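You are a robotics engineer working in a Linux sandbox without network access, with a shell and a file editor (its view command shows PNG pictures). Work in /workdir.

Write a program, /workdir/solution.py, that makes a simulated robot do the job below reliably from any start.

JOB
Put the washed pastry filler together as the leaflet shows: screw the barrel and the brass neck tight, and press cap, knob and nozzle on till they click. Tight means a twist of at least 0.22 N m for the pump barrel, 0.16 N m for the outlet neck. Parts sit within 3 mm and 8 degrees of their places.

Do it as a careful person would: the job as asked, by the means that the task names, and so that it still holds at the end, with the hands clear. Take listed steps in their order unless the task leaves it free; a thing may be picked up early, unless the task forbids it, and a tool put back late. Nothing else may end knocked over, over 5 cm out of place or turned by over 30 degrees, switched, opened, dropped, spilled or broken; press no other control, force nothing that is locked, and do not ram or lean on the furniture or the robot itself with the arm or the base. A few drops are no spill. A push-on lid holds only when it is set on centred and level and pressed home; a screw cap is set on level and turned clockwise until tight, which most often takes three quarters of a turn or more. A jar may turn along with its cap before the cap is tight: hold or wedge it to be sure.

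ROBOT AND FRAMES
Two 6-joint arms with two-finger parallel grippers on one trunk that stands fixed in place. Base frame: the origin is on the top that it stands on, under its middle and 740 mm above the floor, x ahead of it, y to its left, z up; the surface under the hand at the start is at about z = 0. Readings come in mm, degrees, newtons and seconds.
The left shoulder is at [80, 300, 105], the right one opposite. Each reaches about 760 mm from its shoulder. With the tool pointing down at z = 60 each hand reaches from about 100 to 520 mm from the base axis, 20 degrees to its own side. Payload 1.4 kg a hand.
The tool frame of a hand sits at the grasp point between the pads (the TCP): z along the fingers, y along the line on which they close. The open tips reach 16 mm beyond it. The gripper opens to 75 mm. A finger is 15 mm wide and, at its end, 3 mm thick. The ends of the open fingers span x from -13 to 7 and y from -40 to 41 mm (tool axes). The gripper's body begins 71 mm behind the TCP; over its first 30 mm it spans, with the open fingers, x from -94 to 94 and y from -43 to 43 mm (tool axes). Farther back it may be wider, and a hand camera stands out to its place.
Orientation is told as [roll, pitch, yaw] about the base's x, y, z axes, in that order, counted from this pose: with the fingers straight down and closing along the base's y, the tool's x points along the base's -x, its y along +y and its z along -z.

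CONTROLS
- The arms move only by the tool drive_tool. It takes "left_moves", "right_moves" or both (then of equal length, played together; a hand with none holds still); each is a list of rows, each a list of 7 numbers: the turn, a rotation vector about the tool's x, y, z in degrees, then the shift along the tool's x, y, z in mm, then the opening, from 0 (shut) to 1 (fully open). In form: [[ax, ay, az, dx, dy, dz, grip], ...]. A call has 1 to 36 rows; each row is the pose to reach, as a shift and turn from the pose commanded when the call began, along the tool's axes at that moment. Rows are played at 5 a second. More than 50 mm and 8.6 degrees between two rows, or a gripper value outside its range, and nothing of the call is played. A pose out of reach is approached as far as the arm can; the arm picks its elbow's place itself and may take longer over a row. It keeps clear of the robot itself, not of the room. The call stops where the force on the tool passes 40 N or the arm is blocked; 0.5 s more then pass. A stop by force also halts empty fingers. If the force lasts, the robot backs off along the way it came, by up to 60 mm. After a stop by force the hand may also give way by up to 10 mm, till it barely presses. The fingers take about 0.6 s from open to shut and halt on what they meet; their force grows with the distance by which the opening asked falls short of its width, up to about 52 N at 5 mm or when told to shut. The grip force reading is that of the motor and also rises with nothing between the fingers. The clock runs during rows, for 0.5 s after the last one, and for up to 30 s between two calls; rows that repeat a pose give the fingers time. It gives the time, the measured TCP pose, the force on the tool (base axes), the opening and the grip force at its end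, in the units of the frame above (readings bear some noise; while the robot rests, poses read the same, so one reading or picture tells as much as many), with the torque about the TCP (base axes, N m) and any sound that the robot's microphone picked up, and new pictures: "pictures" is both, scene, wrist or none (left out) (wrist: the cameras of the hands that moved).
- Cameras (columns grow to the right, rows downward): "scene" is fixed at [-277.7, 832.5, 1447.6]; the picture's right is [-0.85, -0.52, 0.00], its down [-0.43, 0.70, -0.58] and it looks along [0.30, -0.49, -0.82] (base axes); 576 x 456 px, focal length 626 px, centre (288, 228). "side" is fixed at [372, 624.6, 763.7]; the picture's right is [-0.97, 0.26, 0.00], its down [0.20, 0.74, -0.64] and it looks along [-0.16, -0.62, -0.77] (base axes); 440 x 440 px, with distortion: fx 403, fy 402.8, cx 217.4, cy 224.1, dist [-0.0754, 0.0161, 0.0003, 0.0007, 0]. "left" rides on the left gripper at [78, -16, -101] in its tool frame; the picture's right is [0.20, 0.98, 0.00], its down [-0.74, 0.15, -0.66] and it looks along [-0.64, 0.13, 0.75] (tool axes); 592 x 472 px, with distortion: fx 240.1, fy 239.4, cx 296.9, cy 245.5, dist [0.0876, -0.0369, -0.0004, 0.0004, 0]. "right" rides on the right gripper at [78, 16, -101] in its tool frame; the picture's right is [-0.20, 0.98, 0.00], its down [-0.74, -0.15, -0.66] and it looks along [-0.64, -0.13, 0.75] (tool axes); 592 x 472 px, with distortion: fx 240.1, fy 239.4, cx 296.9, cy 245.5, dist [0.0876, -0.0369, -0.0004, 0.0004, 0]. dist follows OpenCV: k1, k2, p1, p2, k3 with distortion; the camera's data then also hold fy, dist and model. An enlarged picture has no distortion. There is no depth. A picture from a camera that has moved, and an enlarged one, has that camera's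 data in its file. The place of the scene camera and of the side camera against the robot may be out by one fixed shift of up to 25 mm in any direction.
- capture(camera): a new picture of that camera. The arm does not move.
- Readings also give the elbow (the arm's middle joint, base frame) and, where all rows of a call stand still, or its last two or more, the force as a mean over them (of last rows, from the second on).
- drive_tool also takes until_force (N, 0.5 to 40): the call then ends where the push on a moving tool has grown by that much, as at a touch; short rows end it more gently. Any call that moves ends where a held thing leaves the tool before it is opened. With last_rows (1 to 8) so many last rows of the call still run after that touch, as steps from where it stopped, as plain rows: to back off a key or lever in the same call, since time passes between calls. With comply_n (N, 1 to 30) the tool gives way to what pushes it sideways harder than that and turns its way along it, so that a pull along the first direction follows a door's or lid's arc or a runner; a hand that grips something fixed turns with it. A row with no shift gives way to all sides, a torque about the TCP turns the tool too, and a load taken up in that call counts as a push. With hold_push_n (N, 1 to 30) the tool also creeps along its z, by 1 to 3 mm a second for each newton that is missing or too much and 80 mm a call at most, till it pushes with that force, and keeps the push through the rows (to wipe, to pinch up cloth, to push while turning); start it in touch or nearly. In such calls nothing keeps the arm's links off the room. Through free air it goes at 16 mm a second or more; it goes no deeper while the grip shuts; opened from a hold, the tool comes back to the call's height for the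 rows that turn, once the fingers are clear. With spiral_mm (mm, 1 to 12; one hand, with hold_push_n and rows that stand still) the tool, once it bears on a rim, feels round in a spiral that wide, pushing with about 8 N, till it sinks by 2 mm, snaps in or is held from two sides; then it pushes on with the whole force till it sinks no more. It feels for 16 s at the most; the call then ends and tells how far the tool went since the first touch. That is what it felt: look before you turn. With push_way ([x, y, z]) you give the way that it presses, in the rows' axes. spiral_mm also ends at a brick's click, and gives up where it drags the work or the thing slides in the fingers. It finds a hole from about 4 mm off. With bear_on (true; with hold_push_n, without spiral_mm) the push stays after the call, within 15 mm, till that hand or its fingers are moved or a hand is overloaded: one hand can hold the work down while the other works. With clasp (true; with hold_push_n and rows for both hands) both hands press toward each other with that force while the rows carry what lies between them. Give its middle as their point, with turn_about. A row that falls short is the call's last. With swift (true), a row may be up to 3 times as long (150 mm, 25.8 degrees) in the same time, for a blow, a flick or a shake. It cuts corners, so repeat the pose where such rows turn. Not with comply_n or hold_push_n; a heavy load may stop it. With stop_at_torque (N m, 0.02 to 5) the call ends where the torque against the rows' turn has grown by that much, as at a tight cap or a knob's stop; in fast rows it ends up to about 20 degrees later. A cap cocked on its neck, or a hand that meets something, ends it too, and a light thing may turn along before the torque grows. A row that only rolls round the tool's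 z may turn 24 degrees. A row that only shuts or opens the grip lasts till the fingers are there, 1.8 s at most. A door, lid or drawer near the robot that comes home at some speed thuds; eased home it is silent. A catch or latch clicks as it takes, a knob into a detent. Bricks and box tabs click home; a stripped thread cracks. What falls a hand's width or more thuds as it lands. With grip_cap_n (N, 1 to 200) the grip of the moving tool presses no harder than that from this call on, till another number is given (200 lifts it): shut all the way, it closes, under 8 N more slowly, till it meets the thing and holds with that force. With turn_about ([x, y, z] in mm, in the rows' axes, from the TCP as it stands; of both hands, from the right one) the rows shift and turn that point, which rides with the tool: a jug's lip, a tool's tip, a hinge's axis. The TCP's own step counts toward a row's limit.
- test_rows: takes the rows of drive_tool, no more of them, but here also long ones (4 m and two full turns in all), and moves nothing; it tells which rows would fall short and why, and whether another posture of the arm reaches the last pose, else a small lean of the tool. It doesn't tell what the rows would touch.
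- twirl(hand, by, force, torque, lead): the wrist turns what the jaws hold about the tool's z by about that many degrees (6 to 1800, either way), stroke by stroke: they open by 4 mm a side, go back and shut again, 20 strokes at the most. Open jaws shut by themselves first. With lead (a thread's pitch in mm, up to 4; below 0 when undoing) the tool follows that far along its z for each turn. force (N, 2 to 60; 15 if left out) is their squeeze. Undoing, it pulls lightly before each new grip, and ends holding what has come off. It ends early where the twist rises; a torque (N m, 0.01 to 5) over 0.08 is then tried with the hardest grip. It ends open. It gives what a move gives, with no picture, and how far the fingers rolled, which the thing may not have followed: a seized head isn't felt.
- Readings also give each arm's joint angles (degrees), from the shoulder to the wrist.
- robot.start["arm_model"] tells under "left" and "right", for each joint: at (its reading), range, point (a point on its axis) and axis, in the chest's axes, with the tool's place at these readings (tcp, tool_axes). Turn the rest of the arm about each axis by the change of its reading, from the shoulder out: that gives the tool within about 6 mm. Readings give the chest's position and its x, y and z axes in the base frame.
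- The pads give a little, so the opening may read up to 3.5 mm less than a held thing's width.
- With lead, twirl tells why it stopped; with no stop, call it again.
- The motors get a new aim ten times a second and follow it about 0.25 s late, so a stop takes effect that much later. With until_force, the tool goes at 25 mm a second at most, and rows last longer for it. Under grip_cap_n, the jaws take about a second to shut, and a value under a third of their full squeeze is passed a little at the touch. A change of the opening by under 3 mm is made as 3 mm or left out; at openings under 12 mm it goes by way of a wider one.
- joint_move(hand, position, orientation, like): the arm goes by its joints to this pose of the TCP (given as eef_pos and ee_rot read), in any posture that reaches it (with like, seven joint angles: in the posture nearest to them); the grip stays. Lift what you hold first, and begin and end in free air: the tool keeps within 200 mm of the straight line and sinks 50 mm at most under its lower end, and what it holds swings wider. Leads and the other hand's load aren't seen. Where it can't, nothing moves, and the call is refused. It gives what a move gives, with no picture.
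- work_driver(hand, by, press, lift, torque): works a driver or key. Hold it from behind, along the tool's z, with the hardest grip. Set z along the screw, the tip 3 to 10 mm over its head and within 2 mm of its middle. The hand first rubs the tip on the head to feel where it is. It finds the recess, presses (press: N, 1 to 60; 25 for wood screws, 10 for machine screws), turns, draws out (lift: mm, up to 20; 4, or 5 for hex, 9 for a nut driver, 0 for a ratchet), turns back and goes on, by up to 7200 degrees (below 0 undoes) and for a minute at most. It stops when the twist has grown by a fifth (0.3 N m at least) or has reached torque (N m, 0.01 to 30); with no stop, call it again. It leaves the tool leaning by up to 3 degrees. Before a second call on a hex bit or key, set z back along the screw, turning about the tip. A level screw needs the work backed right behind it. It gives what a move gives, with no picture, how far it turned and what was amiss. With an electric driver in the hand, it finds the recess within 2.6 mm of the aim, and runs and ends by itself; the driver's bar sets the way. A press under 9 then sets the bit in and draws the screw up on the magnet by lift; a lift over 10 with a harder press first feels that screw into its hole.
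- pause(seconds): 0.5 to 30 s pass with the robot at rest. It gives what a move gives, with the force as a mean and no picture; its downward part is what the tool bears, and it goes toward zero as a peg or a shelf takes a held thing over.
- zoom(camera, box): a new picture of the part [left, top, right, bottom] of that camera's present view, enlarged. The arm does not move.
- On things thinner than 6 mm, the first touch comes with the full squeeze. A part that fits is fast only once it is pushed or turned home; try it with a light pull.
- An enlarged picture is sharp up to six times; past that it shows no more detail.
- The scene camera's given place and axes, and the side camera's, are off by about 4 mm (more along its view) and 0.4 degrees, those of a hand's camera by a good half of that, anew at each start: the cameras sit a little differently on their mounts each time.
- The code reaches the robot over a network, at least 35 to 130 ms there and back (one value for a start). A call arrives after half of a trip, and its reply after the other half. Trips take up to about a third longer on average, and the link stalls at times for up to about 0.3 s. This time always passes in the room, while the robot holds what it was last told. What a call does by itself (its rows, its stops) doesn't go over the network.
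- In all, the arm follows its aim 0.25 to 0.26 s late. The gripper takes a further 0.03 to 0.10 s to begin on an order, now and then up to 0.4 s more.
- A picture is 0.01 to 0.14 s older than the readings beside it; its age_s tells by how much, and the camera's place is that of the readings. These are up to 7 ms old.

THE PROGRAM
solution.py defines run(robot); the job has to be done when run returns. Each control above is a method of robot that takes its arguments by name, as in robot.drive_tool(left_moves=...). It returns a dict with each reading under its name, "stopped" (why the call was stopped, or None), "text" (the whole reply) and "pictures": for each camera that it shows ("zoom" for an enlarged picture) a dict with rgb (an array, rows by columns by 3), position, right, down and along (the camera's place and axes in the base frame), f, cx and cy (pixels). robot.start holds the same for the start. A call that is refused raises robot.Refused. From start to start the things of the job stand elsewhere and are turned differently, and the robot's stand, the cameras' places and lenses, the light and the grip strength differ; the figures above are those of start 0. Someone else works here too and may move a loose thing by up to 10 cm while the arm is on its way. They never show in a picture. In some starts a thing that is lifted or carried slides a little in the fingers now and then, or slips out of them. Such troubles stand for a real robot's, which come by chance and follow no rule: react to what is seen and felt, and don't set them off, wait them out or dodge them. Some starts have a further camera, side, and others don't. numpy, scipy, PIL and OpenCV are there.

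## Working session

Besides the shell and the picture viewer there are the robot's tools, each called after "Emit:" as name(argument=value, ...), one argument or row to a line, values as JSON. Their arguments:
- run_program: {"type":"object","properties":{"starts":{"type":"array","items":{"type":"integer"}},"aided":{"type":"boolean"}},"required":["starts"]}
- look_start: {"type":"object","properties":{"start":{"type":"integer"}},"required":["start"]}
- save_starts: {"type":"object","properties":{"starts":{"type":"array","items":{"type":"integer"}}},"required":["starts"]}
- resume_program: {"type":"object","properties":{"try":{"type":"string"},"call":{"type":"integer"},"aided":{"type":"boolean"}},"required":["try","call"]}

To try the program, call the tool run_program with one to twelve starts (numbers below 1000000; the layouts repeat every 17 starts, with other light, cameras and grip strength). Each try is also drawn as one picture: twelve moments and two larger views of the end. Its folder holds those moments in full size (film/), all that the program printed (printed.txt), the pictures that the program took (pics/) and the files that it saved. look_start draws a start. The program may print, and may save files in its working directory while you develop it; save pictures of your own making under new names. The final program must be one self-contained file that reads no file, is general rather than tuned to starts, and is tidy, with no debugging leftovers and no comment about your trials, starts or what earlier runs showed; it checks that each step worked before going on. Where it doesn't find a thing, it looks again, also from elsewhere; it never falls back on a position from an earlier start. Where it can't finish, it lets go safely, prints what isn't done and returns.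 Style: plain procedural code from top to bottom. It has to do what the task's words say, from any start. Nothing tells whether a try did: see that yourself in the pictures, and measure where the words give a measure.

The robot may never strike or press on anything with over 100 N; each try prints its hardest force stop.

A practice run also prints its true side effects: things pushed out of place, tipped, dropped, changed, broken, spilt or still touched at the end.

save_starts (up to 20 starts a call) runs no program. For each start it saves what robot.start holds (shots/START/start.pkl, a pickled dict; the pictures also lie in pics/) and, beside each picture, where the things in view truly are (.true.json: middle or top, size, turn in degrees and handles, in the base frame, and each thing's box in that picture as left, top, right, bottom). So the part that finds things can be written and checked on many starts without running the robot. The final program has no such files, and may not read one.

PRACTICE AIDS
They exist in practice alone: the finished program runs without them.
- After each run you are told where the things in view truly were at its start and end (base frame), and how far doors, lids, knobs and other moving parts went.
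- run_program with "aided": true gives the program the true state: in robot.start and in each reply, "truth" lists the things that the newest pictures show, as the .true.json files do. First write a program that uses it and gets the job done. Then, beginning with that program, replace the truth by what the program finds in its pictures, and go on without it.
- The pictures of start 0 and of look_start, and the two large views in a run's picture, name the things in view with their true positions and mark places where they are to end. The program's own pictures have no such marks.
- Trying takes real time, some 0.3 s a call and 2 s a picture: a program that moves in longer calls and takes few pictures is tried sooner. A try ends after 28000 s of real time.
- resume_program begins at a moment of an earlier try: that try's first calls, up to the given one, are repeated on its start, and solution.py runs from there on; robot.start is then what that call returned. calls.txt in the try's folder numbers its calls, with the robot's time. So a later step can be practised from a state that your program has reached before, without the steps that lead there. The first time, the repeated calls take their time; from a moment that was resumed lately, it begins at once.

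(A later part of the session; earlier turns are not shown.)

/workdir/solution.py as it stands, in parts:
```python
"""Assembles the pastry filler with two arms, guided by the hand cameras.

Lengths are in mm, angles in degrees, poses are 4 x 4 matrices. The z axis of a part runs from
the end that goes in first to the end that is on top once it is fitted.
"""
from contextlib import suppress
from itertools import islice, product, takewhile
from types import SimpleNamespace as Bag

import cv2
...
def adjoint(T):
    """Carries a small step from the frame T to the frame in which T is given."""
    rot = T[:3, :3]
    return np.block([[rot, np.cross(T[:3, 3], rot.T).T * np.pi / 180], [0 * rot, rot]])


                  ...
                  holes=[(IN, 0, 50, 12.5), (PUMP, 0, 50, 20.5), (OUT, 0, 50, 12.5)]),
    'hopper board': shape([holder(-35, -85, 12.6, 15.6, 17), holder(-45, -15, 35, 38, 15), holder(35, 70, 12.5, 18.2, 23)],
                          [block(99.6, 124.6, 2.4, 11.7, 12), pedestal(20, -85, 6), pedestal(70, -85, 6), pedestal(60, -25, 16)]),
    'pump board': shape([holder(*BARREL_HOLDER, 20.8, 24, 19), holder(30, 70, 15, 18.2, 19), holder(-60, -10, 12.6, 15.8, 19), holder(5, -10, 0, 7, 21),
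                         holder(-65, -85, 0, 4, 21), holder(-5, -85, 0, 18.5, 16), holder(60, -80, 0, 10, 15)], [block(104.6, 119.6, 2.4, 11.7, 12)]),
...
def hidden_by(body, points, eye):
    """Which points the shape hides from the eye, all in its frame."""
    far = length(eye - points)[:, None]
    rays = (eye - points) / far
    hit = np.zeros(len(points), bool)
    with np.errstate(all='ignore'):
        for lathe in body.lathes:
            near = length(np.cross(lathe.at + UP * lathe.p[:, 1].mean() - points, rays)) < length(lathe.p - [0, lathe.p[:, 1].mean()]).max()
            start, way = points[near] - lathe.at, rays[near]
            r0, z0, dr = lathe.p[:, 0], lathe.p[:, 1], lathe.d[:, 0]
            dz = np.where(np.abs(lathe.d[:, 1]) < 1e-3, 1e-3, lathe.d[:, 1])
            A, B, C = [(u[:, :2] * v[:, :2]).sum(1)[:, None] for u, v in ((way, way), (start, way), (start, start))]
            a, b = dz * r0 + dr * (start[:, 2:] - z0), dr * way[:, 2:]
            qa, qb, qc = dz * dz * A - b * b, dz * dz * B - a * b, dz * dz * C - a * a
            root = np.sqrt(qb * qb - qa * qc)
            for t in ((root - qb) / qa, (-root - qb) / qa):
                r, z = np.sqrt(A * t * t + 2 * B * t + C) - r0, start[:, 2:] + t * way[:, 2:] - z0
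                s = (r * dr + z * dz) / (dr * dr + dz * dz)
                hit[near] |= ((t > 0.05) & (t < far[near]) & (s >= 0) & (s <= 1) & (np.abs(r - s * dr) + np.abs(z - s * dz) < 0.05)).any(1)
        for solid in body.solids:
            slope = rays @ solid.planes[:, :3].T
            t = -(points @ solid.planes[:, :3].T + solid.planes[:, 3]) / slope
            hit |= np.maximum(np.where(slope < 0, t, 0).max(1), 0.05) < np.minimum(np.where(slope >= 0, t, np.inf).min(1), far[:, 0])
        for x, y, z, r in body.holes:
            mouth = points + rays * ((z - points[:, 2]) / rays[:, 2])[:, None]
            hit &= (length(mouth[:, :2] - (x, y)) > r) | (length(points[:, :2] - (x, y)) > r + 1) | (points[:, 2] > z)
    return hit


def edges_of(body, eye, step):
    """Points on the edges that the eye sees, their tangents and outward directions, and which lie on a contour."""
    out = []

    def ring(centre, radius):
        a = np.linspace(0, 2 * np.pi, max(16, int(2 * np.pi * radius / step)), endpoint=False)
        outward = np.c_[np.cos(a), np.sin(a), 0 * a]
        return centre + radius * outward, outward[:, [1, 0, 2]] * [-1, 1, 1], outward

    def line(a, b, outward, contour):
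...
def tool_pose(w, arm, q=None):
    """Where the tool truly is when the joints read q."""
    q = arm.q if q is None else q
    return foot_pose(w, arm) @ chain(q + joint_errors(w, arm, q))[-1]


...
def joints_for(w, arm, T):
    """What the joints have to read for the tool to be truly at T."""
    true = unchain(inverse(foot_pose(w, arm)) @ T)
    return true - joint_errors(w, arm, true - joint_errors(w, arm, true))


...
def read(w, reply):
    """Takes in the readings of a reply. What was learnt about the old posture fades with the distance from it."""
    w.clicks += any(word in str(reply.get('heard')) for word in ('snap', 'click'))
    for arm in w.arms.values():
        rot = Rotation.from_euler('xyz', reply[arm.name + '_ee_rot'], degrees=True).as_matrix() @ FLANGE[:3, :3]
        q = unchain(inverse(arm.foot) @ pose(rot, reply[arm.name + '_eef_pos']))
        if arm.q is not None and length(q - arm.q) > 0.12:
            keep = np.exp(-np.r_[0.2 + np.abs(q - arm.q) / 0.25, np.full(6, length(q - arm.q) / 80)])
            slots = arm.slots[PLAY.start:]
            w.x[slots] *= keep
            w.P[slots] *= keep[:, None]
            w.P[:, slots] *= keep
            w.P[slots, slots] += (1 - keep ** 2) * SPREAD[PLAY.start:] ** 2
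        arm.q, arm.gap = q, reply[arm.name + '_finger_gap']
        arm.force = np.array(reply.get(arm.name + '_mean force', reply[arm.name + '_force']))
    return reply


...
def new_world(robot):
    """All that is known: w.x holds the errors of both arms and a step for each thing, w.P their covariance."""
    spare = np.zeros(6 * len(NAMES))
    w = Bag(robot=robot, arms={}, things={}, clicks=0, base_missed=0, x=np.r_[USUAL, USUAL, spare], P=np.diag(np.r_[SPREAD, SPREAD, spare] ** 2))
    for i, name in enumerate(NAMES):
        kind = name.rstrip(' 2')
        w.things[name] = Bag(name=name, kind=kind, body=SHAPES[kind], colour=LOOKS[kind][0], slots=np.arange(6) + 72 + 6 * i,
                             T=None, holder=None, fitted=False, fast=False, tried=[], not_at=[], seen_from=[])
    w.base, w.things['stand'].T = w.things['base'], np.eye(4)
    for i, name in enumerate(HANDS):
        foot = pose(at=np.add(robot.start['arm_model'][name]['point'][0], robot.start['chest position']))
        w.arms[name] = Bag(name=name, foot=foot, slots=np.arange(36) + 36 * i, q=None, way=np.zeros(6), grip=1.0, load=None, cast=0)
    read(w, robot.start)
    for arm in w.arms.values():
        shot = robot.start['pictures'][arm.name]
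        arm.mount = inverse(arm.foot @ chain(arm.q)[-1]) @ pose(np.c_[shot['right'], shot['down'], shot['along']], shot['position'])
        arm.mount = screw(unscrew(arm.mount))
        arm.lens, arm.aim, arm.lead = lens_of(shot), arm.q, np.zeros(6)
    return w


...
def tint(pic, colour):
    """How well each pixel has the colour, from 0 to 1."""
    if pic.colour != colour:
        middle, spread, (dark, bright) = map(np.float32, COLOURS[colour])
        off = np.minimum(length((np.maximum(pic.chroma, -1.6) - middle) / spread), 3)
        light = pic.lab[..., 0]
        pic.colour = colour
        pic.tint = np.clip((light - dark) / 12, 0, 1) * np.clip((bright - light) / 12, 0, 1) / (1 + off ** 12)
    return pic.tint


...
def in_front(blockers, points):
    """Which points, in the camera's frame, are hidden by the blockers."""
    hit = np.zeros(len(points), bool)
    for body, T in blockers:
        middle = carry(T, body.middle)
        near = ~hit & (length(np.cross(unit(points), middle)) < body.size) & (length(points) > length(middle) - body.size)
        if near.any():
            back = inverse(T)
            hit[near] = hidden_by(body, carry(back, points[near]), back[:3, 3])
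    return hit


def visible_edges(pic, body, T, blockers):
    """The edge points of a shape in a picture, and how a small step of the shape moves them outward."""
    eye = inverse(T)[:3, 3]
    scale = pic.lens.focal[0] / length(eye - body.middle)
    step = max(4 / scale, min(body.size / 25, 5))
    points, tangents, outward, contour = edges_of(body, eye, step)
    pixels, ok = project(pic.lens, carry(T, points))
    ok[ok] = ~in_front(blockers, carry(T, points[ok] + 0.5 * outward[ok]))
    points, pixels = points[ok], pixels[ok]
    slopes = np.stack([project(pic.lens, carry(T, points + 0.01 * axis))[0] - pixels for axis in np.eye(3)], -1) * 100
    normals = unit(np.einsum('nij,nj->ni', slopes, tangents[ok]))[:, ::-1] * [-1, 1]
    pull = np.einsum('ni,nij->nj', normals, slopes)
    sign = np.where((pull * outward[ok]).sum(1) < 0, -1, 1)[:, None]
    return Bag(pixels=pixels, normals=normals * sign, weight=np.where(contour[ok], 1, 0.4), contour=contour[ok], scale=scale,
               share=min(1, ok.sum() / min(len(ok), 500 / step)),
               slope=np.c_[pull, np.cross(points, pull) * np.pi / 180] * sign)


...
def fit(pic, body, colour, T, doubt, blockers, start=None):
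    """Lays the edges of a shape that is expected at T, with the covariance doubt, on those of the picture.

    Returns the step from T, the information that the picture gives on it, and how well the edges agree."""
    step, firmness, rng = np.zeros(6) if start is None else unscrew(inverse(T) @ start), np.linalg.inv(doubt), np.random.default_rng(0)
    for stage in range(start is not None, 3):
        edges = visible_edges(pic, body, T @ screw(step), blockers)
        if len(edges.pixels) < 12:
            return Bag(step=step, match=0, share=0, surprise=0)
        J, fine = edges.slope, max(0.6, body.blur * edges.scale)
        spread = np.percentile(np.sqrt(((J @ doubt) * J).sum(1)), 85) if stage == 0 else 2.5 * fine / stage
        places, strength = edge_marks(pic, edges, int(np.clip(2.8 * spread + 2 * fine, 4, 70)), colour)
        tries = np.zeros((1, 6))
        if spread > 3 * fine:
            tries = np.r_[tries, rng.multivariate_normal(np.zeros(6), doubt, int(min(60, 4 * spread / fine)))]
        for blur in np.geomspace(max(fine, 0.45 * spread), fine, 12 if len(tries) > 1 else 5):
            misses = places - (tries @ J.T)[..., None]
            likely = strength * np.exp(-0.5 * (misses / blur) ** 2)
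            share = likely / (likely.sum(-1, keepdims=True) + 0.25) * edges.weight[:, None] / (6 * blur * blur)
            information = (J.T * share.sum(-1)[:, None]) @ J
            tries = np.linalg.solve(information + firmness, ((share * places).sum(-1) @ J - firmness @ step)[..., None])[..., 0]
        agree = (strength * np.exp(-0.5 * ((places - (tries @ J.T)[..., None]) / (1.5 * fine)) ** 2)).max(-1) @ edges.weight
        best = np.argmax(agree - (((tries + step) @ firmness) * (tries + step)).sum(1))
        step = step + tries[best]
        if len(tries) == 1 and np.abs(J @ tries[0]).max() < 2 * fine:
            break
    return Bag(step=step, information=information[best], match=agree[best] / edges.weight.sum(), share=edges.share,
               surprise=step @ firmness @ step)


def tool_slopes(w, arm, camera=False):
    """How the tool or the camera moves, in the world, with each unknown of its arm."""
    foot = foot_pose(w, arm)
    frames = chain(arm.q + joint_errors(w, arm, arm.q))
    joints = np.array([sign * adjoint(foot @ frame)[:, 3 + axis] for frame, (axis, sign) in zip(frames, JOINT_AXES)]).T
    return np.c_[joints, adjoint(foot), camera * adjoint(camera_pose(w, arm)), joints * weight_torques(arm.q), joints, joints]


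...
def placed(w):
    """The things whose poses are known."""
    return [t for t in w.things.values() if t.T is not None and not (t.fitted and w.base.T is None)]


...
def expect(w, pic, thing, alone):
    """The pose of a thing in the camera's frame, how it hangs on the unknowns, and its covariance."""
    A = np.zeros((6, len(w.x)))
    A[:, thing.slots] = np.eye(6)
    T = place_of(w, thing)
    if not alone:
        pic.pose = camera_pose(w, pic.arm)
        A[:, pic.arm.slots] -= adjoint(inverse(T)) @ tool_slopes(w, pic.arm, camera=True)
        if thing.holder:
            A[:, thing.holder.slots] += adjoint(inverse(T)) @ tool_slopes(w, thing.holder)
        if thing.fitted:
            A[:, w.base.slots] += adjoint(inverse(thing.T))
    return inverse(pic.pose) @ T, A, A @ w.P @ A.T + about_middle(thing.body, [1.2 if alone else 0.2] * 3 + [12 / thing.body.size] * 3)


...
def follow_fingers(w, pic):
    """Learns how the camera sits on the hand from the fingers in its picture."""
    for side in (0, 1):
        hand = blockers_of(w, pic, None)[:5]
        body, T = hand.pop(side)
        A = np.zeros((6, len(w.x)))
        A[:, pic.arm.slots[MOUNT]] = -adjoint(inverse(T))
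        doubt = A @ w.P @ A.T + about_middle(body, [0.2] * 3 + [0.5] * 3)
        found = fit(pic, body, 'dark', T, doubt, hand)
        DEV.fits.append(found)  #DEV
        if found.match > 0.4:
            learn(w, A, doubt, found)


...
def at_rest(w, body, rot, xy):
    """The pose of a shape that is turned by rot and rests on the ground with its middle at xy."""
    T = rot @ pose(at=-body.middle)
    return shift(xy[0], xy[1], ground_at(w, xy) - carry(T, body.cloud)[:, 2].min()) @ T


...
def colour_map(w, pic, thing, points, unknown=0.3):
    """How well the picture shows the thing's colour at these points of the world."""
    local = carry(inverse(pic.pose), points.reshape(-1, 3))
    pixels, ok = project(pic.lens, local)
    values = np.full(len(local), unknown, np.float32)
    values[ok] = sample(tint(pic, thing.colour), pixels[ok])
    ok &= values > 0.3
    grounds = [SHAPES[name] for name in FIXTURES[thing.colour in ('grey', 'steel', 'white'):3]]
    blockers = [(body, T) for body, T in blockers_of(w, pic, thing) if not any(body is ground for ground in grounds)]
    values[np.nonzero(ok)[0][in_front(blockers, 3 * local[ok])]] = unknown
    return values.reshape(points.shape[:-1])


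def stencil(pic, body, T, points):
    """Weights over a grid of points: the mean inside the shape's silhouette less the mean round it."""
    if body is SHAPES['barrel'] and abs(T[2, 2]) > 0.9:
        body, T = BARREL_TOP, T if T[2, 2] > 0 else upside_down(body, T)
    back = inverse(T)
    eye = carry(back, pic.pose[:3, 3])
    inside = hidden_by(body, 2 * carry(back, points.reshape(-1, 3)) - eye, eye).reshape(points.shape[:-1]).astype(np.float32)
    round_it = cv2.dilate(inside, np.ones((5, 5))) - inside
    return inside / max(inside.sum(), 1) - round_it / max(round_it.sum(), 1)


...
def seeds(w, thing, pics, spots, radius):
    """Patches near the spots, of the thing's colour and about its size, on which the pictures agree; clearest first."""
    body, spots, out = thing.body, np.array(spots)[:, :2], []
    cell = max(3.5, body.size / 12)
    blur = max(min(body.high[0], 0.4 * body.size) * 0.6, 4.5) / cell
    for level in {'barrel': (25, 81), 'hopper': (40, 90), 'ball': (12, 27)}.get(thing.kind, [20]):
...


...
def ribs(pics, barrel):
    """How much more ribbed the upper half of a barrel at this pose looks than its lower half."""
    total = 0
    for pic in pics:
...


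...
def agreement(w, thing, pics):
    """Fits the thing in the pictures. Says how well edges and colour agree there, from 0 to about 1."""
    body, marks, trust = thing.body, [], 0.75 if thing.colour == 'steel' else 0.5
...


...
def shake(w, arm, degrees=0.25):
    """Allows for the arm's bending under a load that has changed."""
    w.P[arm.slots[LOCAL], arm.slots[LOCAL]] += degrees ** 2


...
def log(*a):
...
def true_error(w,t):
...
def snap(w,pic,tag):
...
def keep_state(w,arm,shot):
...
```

View /workdir/runs/038_start109/film.png

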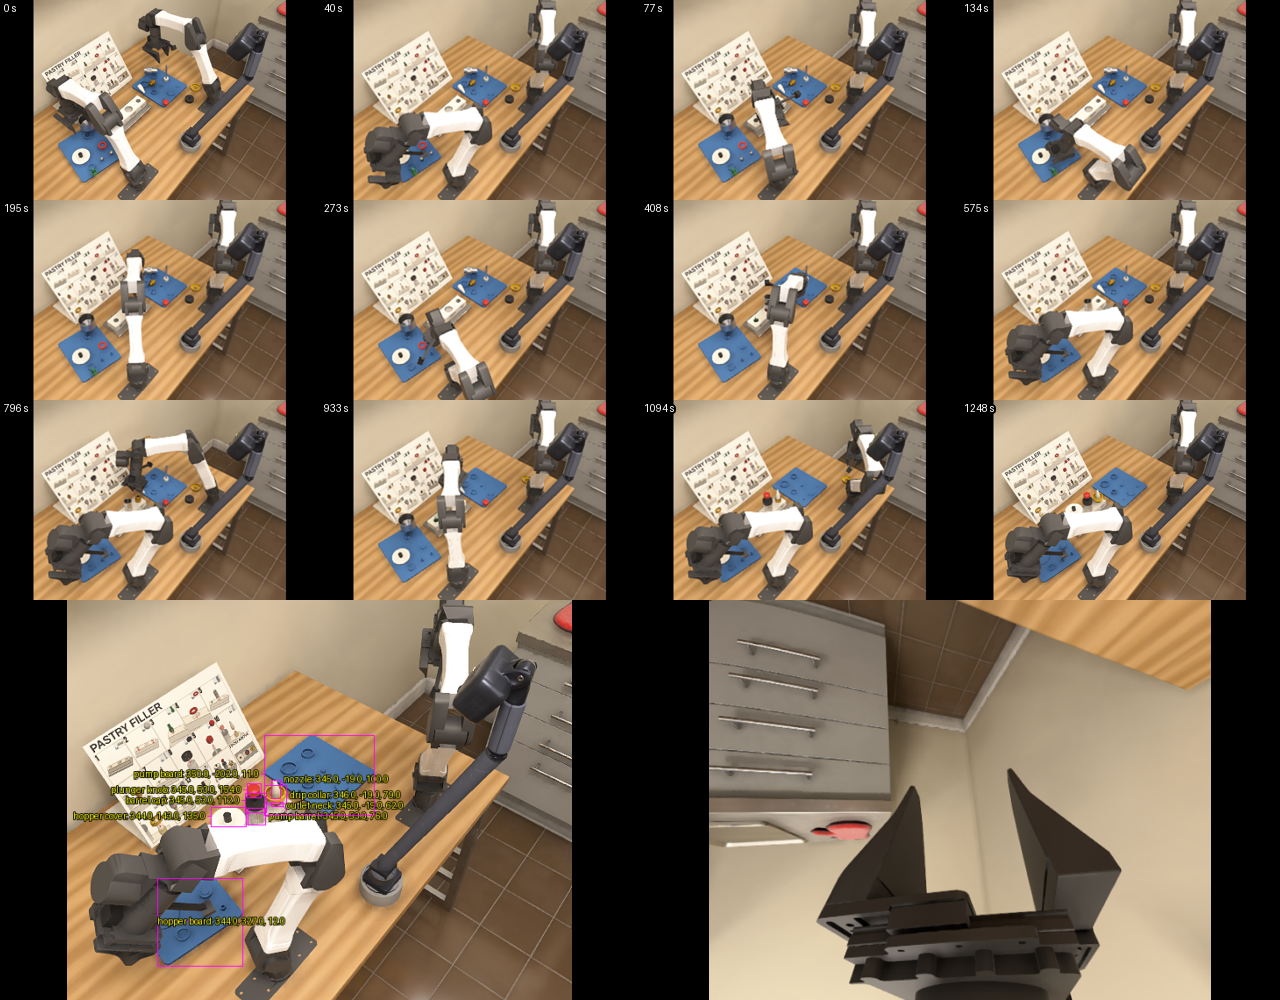

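```bash
cd /workdir; cp -r src src_bak9; cp solution.py /tmp/sol_038.py
cat > src/a_head.py <<'E'
"""Assembles the pastry filler with two arms, guided by the hand cameras.

The program knows the shapes of the parts and lays their edges on those in the pictures. From these fits a Kalman
filter keeps track of where the things are, and of how far the soft arms are from where they are read. In the
leaflet's order each part is taken, set down for a better grip if need be, put into its seat, made fast and checked.

Lengths are in mm, angles in degrees, and poses (T, G) are 4 x 4 matrices; q holds the six joint angles of an arm and
w all that is known. The z axis of a part runs from the end that goes in first to the end that is on top once fitted.
"""
from contextlib import suppress
from itertools import islice, product, takewhile
from types import SimpleNamespace as Bag

import cv2
import numpy as np
from scipy.sparse.csgraph import dijkstra
from scipy.spatial import ConvexHull
from scipy.spatial.transform import Rotation

HANDS = ('left', 'right')
UP = np.array([0.0, 0.0, 1.0])


# ---------------------------------------------------------------- poses

def pose(rot=np.eye(3), at=(0, 0, 0)):
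    rot, at = np.asarray(rot, float), np.asarray(at, float)
    out = np.zeros(np.broadcast_shapes(rot.shape[:-2], at.shape[:-1]) + (4, 4))
    out[..., :3, :3], out[..., :3, 3], out[..., 3, 3] = rot, at, 1
    return out


def shift(x, y, z):
    return pose(at=np.stack(np.broadcast_arrays(x, y, z), -1))


def turn(axis, angle):
    """A turn about the x, y or z axis (0, 1, 2)."""
    angle = np.radians(angle)
    i, j = (axis + 1) % 3, (axis + 2) % 3
    out = np.zeros(np.shape(angle) + (4, 4)) + np.eye(4)
    out[..., i, i] = out[..., j, j] = np.cos(angle)
    out[..., j, i], out[..., i, j] = np.sin(angle), -np.sin(angle)
    return out


def inverse(T):
    rot = np.swapaxes(T[..., :3, :3], -1, -2)
    return pose(rot, -(rot @ T[..., :3, 3:])[..., 0])


def carry(T, points):
    """Points that are given in the frame T, told in the frame in which T is given."""
    origin = T[:3, 3] if T.ndim == 2 else T[..., None, :3, 3]
    return np.asarray(points, float) @ np.swapaxes(T[..., :3, :3], -1, -2) + origin


def screw(step):
    """The pose for a step: a shift and a rotation vector."""
    return pose(cv2.Rodrigues(np.radians(np.array(step[3:], float)))[0], step[:3])


def unscrew(T):
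    return np.r_[T[:3, 3], Rotation.from_matrix(T[:3, :3]).as_rotvec(degrees=True)]


def adjoint(T):
    """Carries a small step from the frame T to the frame in which T is given."""
    rot = T[:3, :3]
    return np.block([[rot, np.cross(T[:3, 3], rot.T).T * np.pi / 180], [0 * rot, rot]])


def flat(T):
    """The pose laid flat on the table."""
    return shift(T[0, 3], T[1, 3], 0) @ turn(2, np.degrees(np.arctan2(T[1, 0], T[0, 0])))


def length(v):
    return np.sqrt((np.asarray(v) ** 2).sum(-1))


def unit(v):
    return v / (length(v)[..., None] + 1e-12)


def angle_between(a, b):
    return np.degrees(np.arccos(np.clip((unit(a) * unit(b)).sum(-1), -1, 1)))


def grid_round(xy, level, cell, count):
    """A level grid of points, so many cells to each side of xy."""
    steps = np.arange(-count, count + 1) * cell
    return np.stack(np.broadcast_arrays(xy[0] + steps[:, None], xy[1] + steps, level), -1)


E
cat > src/b_shapes.py <<'E'
# ---------------------------------------------------------------- shapes

def lathe_of(outline, at):
    """A body of revolution from its closed outline of radius and height, with a map of the distance from that."""
    corners = np.array(outline, float)
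    sides = np.roll(corners, -1, 0) - corners
    low = np.array([0, corners[:, 1].min() - 30])
    grid = np.stack(np.mgrid[:2 * corners[:, 0].max() + 61, :2 * np.ptp(corners[:, 1]) + 121], -1) / 2 + low
    along = np.clip(((grid[:, :, None] - corners) * sides).sum(-1) / (sides * sides).sum(-1), 0, 1)
    field = length(grid[:, :, None] - corners - along[..., None] * sides).min(-1)
    cells = np.int32(np.round(2 * (corners - low)))[:, ::-1].copy()
    inside = cv2.fillPoly(np.zeros(field.shape, np.uint8), [cells], 1)
    return Bag(corners=corners, sides=sides, normals=unit(sides[:, ::-1] * [1, -1]), at=np.array([*at, 0.0]),
               low=low, field=np.where(inside, -field, field))


def solid_of(corners):
    """A convex body: the planes of its faces, and its edges with the normals on both sides."""
    corners = np.array(corners, float)
    hull = ConvexHull(corners)
    normals = hull.equations[:, :3]
    edges = [[*corners[np.intersect1d(face, hull.simplices[j])], normals[i], normals[j]]
             for i, face in enumerate(hull.simplices) for j in hull.neighbors[i]
             if j > i and normals[i] @ normals[j] < 0.9995]
    return Bag(corners=corners, planes=np.unique(hull.equations.round(5), axis=0), edges=np.array(edges))


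def shape(lathes=(), solids=(), holes=(), blur=0.2):
    """A shape of bodies of revolution (outline, (x, y)) and convex bodies, with holes (x, y, z of the rim, radius).

    Blur tells how closely its outline shows in a picture."""
    lathes, solids = [lathe_of(*lathe) for lathe in lathes], [solid_of(solid) for solid in solids]
    cloud = [lathe.at + (r * np.cos(a), r * np.sin(a), z)
             for lathe in lathes for r, z in lathe.corners for a in np.arange(12) * np.pi / 6]
    cloud = np.array(cloud + [corner for solid in solids for corner in solid.corners])
    low, high = cloud.min(0), cloud.max(0)
    middle = (low + high) / 2
    return Bag(lathes=lathes, solids=solids, holes=holes, blur=blur, low=low, high=high, middle=middle,
               size=length(cloud - middle).max(), cloud=cloud, skin=cloud[ConvexHull(cloud).vertices])


def turned(outline, **more):
    return shape([(outline, (0, 0))], **more)


def block(x, y, low, high, corner=0.0):
    """The corners of a block that spans x and y to either side, rounded by the radius corner."""
    arc = np.radians([0, 30, 60, 90] if corner else [0])
    return [(i * (x - corner + corner * np.cos(a)), j * (y - corner + corner * np.sin(a)), z)
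            for i in (-1, 1) for j in (-1, 1) for a in arc for z in (low, high)]


def holder(x, y, inner, outer, top):
    return [(inner, 12), (outer, 12), (outer, top), (inner, top)], (x, y)


def pedestal(x, y, radius):
    return np.add(block(radius, radius, 12, 20, radius - 0.1), (x, y, 0))


# Where the three holes lie along the filler's base.
IN, PUMP, OUT = -78, 12, 84
# The room that is kept for the leaflet and the wall: how far their middle and face are behind the base.
LEAFLET, WALL = 255, 406
BARREL_HOLDER = (-50, 70)
SHAPES = {
    'base': shape(solids=[block(121.7, 59.7, 2.3, 13.7), block(110, 30, 14, 50)],
                  holes=[(IN, 0, 50, 12.5), (PUMP, 0, 50, 20.5), (OUT, 0, 50, 12.5)]),
    'hopper board': shape(
        [holder(-35, -85, 12.6, 15.6, 17), holder(-45, -15, 35, 38, 15), holder(35, 70, 12.5, 18.2, 23)],
        [block(99.6, 124.6, 2.4, 11.7, 12), pedestal(20, -85, 6), pedestal(70, -85, 6), pedestal(60, -25, 16)]),
    'pump board': shape(
        [holder(*BARREL_HOLDER, 20.8, 24, 19), holder(30, 70, 15, 18.2, 19), holder(-60, -10, 12.6, 15.8, 19),
         holder(5, -10, 0, 7, 21), holder(-65, -85, 0, 4, 21), holder(-5, -85, 0, 18.5, 16),
         holder(60, -80, 0, 10, 15)],
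        [block(104.6, 119.6, 2.4, 11.7, 12)]),
    'leaflet': shape(solids=[[(x, y, z) for x in (-211, 211) for y, z in ((-94.5, 2), (96, 2), (52, 265))]]),
    'stand': shape(
        [([(0, 0), (56, 0), (56, 50), (42, 50), (42, 500), (0, 500)], (0, 0)),
         holder(60, 300, 0, 46, 85), holder(60, -300, 0, 46, 85)],
        [np.add(block(40, 107, 0, 12), (60, y, 0)) for y in (-300, 300)]),
    'ball': turned([(7.2 * np.sin(a), 8 - 7.2 * np.cos(a)) for a in np.linspace(0, np.pi, 13)], blur=0.7),
    'cage': turned([(9, 0), (12, 0), (12, 16), (9, 16)], solids=[block(6.5, 2, 16, 46)]),
    'gasket': turned([(11.4, 0), (19.5, 0), (19.5, 5), (11.4, 5)]),
    'barrel': turned([(15, 0), (19.1, 0), (20.1, 1), (20.1, 74), (19.1, 75), (16.2, 75), (15, 73.8)]),
    'neck': turned([(4.7, 0), (11.8, 0), (11.8, 11), (16, 11), (16, 33), (8, 33), (8, 44), (6.9, 45), (4.7, 45)]),
    'piston': turned([(0, 0), (14.4, 0), (14.4, 12.5), (4.95, 12.5), (4.95, 112.8), (3.4, 114.4), (0, 114.4)]),
    'cap': turned([(20.3, 0), (24.5, 0), (24.5, 16), (5.6, 16), (5.6, 10), (20.3, 10)]),
    'knob': turned([(5.2, 0), (11, 0), (16, 6), (16, 20), (11, 25), (0, 25), (0, 14), (5.2, 14)]),
    'nozzle': turned([(8.1, 0), (11.5, 0), (11.5, 20), (4.1, 55), (2, 55), (4, 13), (8.1, 13)]),
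    'collar': turned([(12, 0), (27, 0), (27, 13), (24, 13), (24, 4), (12, 4)]),
    'hopper': turned([(9, 0), (11.2, 0), (11.2, 11), (19, 11), (19, 18), (37.9, 44), (37.9, 88), (34.6, 88),
                      (34.6, 44), (9, 18)]),
    'cover': turned([(0, 0), (33.5, 0), (33.5, 5.8), (40.7, 5.8), (40.7, 10), (9, 10), (9, 29.5), (0, 29.5)]),
}
# For each kind of thing, in the order in which they are looked for: its colour and the tilts at which it can rest.
LOOKS = {
    'base': ('grey', [0]),
    'hopper board': ('blue', [0]),
    'pump board': ('blue', [0]),
    'leaflet': ('grey', [0]),
    'stand': ('grey', [0]),
    'collar': ('yellow', [0, 25, 155, 180]),
    'gasket': ('red', [0]),
    'knob': ('red', [0, 54, 90, 126, 180]),
    'cage': ('green', [0, 98]),
    'neck': ('yellow', [0, 90]),
    'cover': ('grey', [0, 148]),
    'hopper': ('steel', [0, 52, 90, 180]),
    'cap': ('black', [0, 18, 180]),
    'barrel': ('steel', [0, 90]),
    'nozzle': ('white', [0, 101]),
    'piston': ('grey', [0, 93]),
    'ball': ('grey', [0]),
}
NAMES = [*LOOKS, 'ball 2']
BOARDS = ('hopper board', 'pump board')
GROUNDS = ('base', *BOARDS)
FIXTURES = (*GROUNDS, 'leaflet', 'stand')


def beyond_faces(solid, points):
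    """How far each point lies outside the plane of each face."""
    return points @ solid.planes[:, :3].T + solid.planes[:, 3]


def distance_to(body, points):
    """The distance of points from a shape, in its frame; below 0 inside."""
    out = np.full(len(points), 99.0)
    for lathe in body.lathes:
        radius = np.hypot(points[:, 0] - lathe.at[0], points[:, 1] - lathe.at[1])
        cell = 2 * np.c_[radius, points[:, 2] - lathe.low[1]]
        known = np.clip(cell + 0.5, 0, np.array(lathe.field.shape) - 1).astype(int)
        out = np.minimum(out, lathe.field[known[:, 0], known[:, 1]] + np.maximum(length(cell - known) - 1, 0) / 2)
    for solid in body.solids:
        out = np.minimum(out, beyond_faces(solid, points).max(1))
    return out


def meets_lathe(lathe, starts, rays, far):
    """Which rays meet a body of revolution before they have gone so far. Each side of its outline is a cone."""
    (r0, z0), (dr, dz) = lathe.corners.T, lathe.sides.T
    dz = np.where(np.abs(dz) < 1e-3, 1e-3, dz)
    A, B, C = [(u[:, :2] * v[:, :2]).sum(1)[:, None] for u, v in ((rays, rays), (starts, rays), (starts, starts))]
    a, b = dz * r0 + dr * (starts[:, 2:] - z0), dr * rays[:, 2:]
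    square, linear, constant = dz * dz * A - b * b, dz * dz * B - a * b, dz * dz * C - a * a
    root = np.sqrt(linear * linear - square * constant)
    hit = np.zeros(len(starts), bool)
    for t in ((root - linear) / square, (-root - linear) / square):
        r, z = np.sqrt(A * t * t + 2 * B * t + C) - r0, starts[:, 2:] + t * rays[:, 2:] - z0
        along = (r * dr + z * dz) / (dr * dr + dz * dz)
        on_side = (along >= 0) & (along <= 1) & (np.abs(r - along * dr) + np.abs(z - along * dz) < 0.05)
        hit |= (on_side & (t > 0.05) & (t < far)).any(1)
    return hit


def hidden_by(body, points, eye):
    """Which points the shape hides from the eye, all in its frame."""
    far = length(eye - points)[:, None]
    rays = (eye - points) / far
    hit = np.zeros(len(points), bool)
    with np.errstate(all='ignore'):
        for lathe in body.lathes:
            level = lathe.corners[:, 1].mean()
            near = length(np.cross(lathe.at + UP * level - points, rays)) < length(lathe.corners - [0, level]).max()
            hit[near] |= meets_lathe(lathe, points[near] - lathe.at, rays[near], far[near])
        for solid in body.solids:
            slope = rays @ solid.planes[:, :3].T
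            t = -beyond_faces(solid, points) / slope
            enters, leaves = np.where(slope < 0, t, 0).max(1), np.where(slope >= 0, t, np.inf).min(1)
            hit |= np.maximum(enters, 0.05) < np.minimum(leaves, far[:, 0])
        for x, y, z, r in body.holes:
            mouth = points + rays * ((z - points[:, 2]) / rays[:, 2])[:, None]
            hit &= (length(mouth[:, :2] - (x, y)) > r) | (length(points[:, :2] - (x, y)) > r + 1) | (points[:, 2] > z)
    return hit


def ring_points(centre, radius, step):
    """Points on a level circle, their tangents and their outward directions."""
    a = np.linspace(0, 2 * np.pi, max(16, int(2 * np.pi * radius / step)), endpoint=False)
    outward = np.c_[np.cos(a), np.sin(a), 0 * a]
    return centre + radius * outward, outward[:, [1, 0, 2]] * [-1, 1, 1], outward


def line_edge(a, b, outward, contour, step):
    count = max(1, round(length(b - a) / step))
    ones, along = np.ones((count, 1)), (np.arange(count)[:, None] + 0.5) / count
    return a + along * (b - a), ones * unit(b - a), ones * outward, np.full(count, contour)


def lathe_edges(lathe, eye, step):
    """The rims and the flanks of a body of revolution that are turned to the eye."""
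    out, centred = [], not lathe.at.any()
    x, y, height = eye - lathe.at
    for i, (r, z) in enumerate(lathe.corners):
        before, after = lathe.normals[i - 1], lathe.normals[i]
        if r > 0.1:
            points, tangents, outward = ring_points(lathe.at + z * UP, r, step)
            n0, n1 = before[0] * outward + before[1] * UP, after[0] * outward + after[1] * UP
            faces0, faces1 = ((eye - points) * n0).sum(1) > 0, ((eye - points) * n1).sum(1) > 0
            ok = (faces0 != faces1) | (faces0 & (before @ after < 0.85))
            out.append((points[ok], tangents[ok], (n0 + n1)[ok], (faces0 != faces1)[ok] & centred))
        if after[0] > 0.05:
            grazing = (after[0] * r - after[1] * (height - z)) / (after[0] * np.hypot(x, y) + 1e-9)
            for sign in (-1, 1) if abs(grazing) < 1 else ():
                a = np.arctan2(y, x) + sign * np.arccos(grazing)
                outward = np.array([np.cos(a), np.sin(a), 0])
                start = lathe.at + r * outward + z * UP
                end = start + lathe.sides[i, 0] * outward + lathe.sides[i, 1] * UP
                out.append(line_edge(start, end, after[0] * outward + after[1] * UP, centred, step))
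    return out


def edges_of(body, eye, step):
    """Points on the edges that the eye sees, their tangents and outward directions, and which lie on a contour."""
    out = [edge for lathe in body.lathes for edge in lathe_edges(lathe, eye, step)]
    for solid in body.solids:
        for a, b, n0, n1 in solid.edges:
            faces0, faces1 = (eye - a) @ n0 > 0, (eye - a) @ n1 > 0
            if faces0 != faces1 or (faces0 and n0 @ n1 < 0.8):
                out.append(line_edge(a, b, n0 + n1, faces0 != faces1, step))
    for x, y, z, r in body.holes:
        points, tangents, outward = ring_points(np.array([x, y, z]), r, step)
        out.append((points, tangents, UP - outward, np.ones(len(points), bool)))
    points, tangents, outward, contour = [np.concatenate(column) for column in zip(*out)]
    outward = unit(outward)
    ok = ~hidden_by(body, points + 0.2 * outward, eye)
    return points[ok], tangents[ok], outward[ok], contour[ok]


def upside_down(body, T):
    return T @ pose(at=body.middle) @ turn(1, 180) @ pose(at=-body.middle)


E
cat > src/c_arm.py <<'E'
# ---------------------------------------------------------------- the arms

# The six joints: their limits, axes (which one and which way round), readings at zero, and the links before them.
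LOW = np.array([-140, -88, 2, -88, -88, -118.0])
HIGH = np.array([140, 118, 175, 88, 88, 118.0])
JOINT_AXES = ((2, 1), (1, 1), (1, 1), (1, 1), (0, -1), (2, -1))
JOINT_ZERO = np.array([0, 0, 90, 90, 0, 0.0])
LINKS = (shift(0, 0, 0), shift(20, 0, 41), shift(0, 0, 264), shift(245, 0, 60), shift(0, 0, -74), shift(0, 0, 0))
FLANGE = pose(np.diag([-1, 1, -1]), (-44, 0, -166.3))
# The weights that bend an arm: after which joint, how many kg, and where.
MASSES = ((1, 1.0, (0, 0, 132)), (2, 0.6, (0, 0, 0)), (2, 0.8, (122, 0, 30)),
          (3, 0.8, (0, 0, -37)), (5, 0.7, (0, 0, -76)))
# Degrees by which each joint trails its aim, is loose, and yields to one N m.
LAG = np.array([0.2, 0.25, 0.3, 0.55, 0.6, 0.85])
BACKLASH = np.array([0.11, 0.03, 0, 0.03, 0.1, 0.1])
GIVE = np.array([0.18, 0.14, 0.17, 1.4, 1.5, 6.0])

# The unknowns of an arm, six of each: the joints' offsets, the poses of its foot and of its camera's mount, the joints'
# sag for each N m, their play, which changes with every move, and errors that hold only near one posture.
OFFSET, FOOT, MOUNT, SAG, PLAY, LOCAL = (slice(first, first + 6) for first in range(0, 36, 6))
SPREAD = np.array([1, 1, 2.5, 2.5, 2, 2.5,
                   8, 5, 4, 0.5, 0.5, 0.3,
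                   2.5, 2.5, 2.5, 0.3, 0.3, 0.3,
                   0.01, 0.08, 0.4, 0.5, 0.5, 0.1,
                   0.11, 0.04, 0.04, 0.06, 0.1, 0.1,
                   0.1, 0.12, 0.15, 0.25, 0.2, 0.2])
USUAL_SAG = (0, 0, 0.3, 0.5, 0.3, 0)


def chain(q):
    """The frames of the six joints and of the tool, from the arm's foot."""
    frames, T = [], np.eye(4)
    for i, (axis, sign) in enumerate(JOINT_AXES):
        T = T @ LINKS[i] @ turn(axis, sign * (q[..., i] - JOINT_ZERO[i]))
        frames.append(T)
    return frames + [T @ FLANGE]


def unchain(T):
    """The joint angles that put the tool at T, seen from the arm's foot; not a number where that is too far."""
    T = T @ inverse(FLANGE)
    swing = np.degrees(np.arctan2(T[..., 1, 3], T[..., 0, 3]))
    wrist = turn(2, -swing) @ T
    pitch = np.arctan2(wrist[..., 0, 2], wrist[..., 2, 2])
    out, up = wrist[..., 0, 3] + 74 * np.sin(pitch) - 20, wrist[..., 2, 3] + 74 * np.cos(pitch) - 41
    upper, fore, crook = 264, np.hypot(245, 60), np.degrees(np.arctan2(60, 245))
    with np.errstate(invalid='ignore'):
        bend = np.arccos((out ** 2 + up ** 2 - upper ** 2 - fore ** 2) / (2 * upper * fore))
    shoulder = np.degrees(np.arctan2(out, up) - np.arctan2(fore * np.sin(bend), upper + fore * np.cos(bend)))
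    elbow = np.degrees(bend) + crook
    yaw = np.degrees(np.arcsin(np.clip(wrist[..., 1, 2], -1, 1)))
    roll = -np.degrees(np.arctan2(wrist[..., 1, 0], wrist[..., 1, 1]))
    return np.stack([swing, shoulder, elbow, np.degrees(pitch) + 180 - shoulder - elbow, yaw, roll], -1)


def weight_torques(q):
    """What the arm's own weight puts on each joint, in N m."""
    frames = chain(q)
    out = np.zeros(q.shape)
    for link, mass, at in MASSES:
        centre = frames[link][..., :3, :3] @ np.array(at, float) + frames[link][..., :3, 3]
        for i, (axis, sign) in enumerate(JOINT_AXES[:link + 1]):
            lever, about = centre - frames[i][..., :3, 3], sign * frames[i][..., :3, axis]
            out[..., i] += 0.00981 * mass * (lever[..., 0] * about[..., 1] - lever[..., 1] * about[..., 0])
    return out


def joint_errors(w, arm, q):
    x = w.x[arm.slots]
    return x[OFFSET] + x[SAG] * weight_torques(q) + x[PLAY] - BACKLASH * arm.way + x[LOCAL]


def foot_pose(w, arm):
    return arm.foot @ screw(w.x[arm.slots][FOOT])


def mount_pose(w, arm):
    return arm.mount @ screw(w.x[arm.slots][MOUNT])


def tool_pose(w, arm, q=None):
    """Where the tool truly is when the joints read q."""
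    q = arm.q if q is None else q
    return foot_pose(w, arm) @ chain(q + joint_errors(w, arm, q))[-1]


def camera_pose(w, arm):
    return tool_pose(w, arm) @ mount_pose(w, arm)


def joints_for(w, arm, T):
    """What the joints have to read for the tool to be truly at T."""
    true = unchain(inverse(foot_pose(w, arm)) @ T)
    return true - joint_errors(w, arm, true - joint_errors(w, arm, true))


def joint_room(q):
    """The degrees left before the nearest joint limit or the stretched elbow."""
    room = np.minimum(q - LOW, HIGH - q).min(-1)
    return np.nan_to_num(np.minimum(room, (q[..., 2] - 24) / 2), nan=-99)


def other_arm(w, arm):
    return w.arms['right' if arm.name == 'left' else 'left']


def nearest_arm(w, point):
    return min(w.arms.values(), key=lambda arm: length(arm.foot[:2, 3] - point[:2]))


# ---------------------------------------------------------------- what is known

def read(w, reply):
    """Takes in the readings of a reply. What was learnt about the old posture fades with the distance from it."""
    w.clicks += any(word in str(reply.get('heard')) for word in ('snap', 'click'))
    for arm in w.arms.values():
        rot = Rotation.from_euler('xyz', reply[arm.name + '_ee_rot'], degrees=True).as_matrix() @ FLANGE[:3, :3]
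        q = unchain(inverse(arm.foot) @ pose(rot, reply[arm.name + '_eef_pos']))
        if arm.q is not None and length(q - arm.q) > 0.12:
            keep = np.exp(-np.r_[0.2 + np.abs(q - arm.q) / 0.25, np.full(6, length(q - arm.q) / 80)])
            slots = arm.slots[PLAY.start:]
            w.x[slots] *= keep
            w.P[slots] *= keep[:, None]
            w.P[:, slots] *= keep
            w.P[slots, slots] += (1 - keep ** 2) * SPREAD[PLAY.start:] ** 2
        arm.q, arm.gap = q, reply[arm.name + '_finger_gap']
        arm.force = np.array(reply.get(arm.name + '_mean force', reply[arm.name + '_force']))
    return reply


def lens_of(shot):
    return Bag(focal=np.array([shot['f'], shot.get('fy', shot['f'])]), centre=np.array([shot['cx'], shot['cy']]),
               bend=shot.get('dist', (0, 0)), size=np.array(shot['rgb'].shape[1::-1]))


def new_world(robot):
    """What is known at first. w.x holds the unknowns of both arms and a step for each thing, w.P their covariance."""
    spreads = np.r_[SPREAD, SPREAD, np.zeros(6 * len(NAMES))]
    w = Bag(robot=robot, arms={}, things={}, clicks=0, base_missed=0, x=0 * spreads, P=np.diag(spreads ** 2))
    for i, name in enumerate(NAMES):
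        kind = name.rstrip(' 2')
        w.things[name] = Bag(name=name, kind=kind, body=SHAPES[kind], colour=LOOKS[kind][0],
                             slots=np.arange(6) + 72 + 6 * i, T=None, holder=None, fitted=False, fast=False,
                             tried=[], not_at=[], seen_from=[])
    w.base, w.things['stand'].T = w.things['base'], np.eye(4)
    for i, name in enumerate(HANDS):
        foot = pose(at=np.add(robot.start['arm_model'][name]['point'][0], robot.start['chest position']))
        w.arms[name] = Bag(name=name, foot=foot, slots=np.arange(36) + 36 * i, q=None, way=np.zeros(6),
                           lead=np.zeros(6), grip=1.0, load=None, cast=0)
    read(w, robot.start)
    for arm in w.arms.values():
        shot = robot.start['pictures'][arm.name]
        camera = pose(np.c_[shot['right'], shot['down'], shot['along']], shot['position'])
        arm.mount = screw(unscrew(inverse(arm.foot @ chain(arm.q)[-1]) @ camera))
        arm.lens, arm.aim = lens_of(shot), arm.q
        w.x[arm.slots[SAG]] = USUAL_SAG
    return w


def place_of(w, thing):
    """The pose of a thing in the world. Its own T is told from the hand that holds it, or from the base once fitted."""
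    if thing.holder:
        return tool_pose(w, thing.holder) @ thing.T
    return w.base.T @ thing.T if thing.fitted else thing.T


def middle_of(w, thing):
    return carry(place_of(w, thing), thing.body.middle)


def placed(w):
    """The things whose poses are known."""
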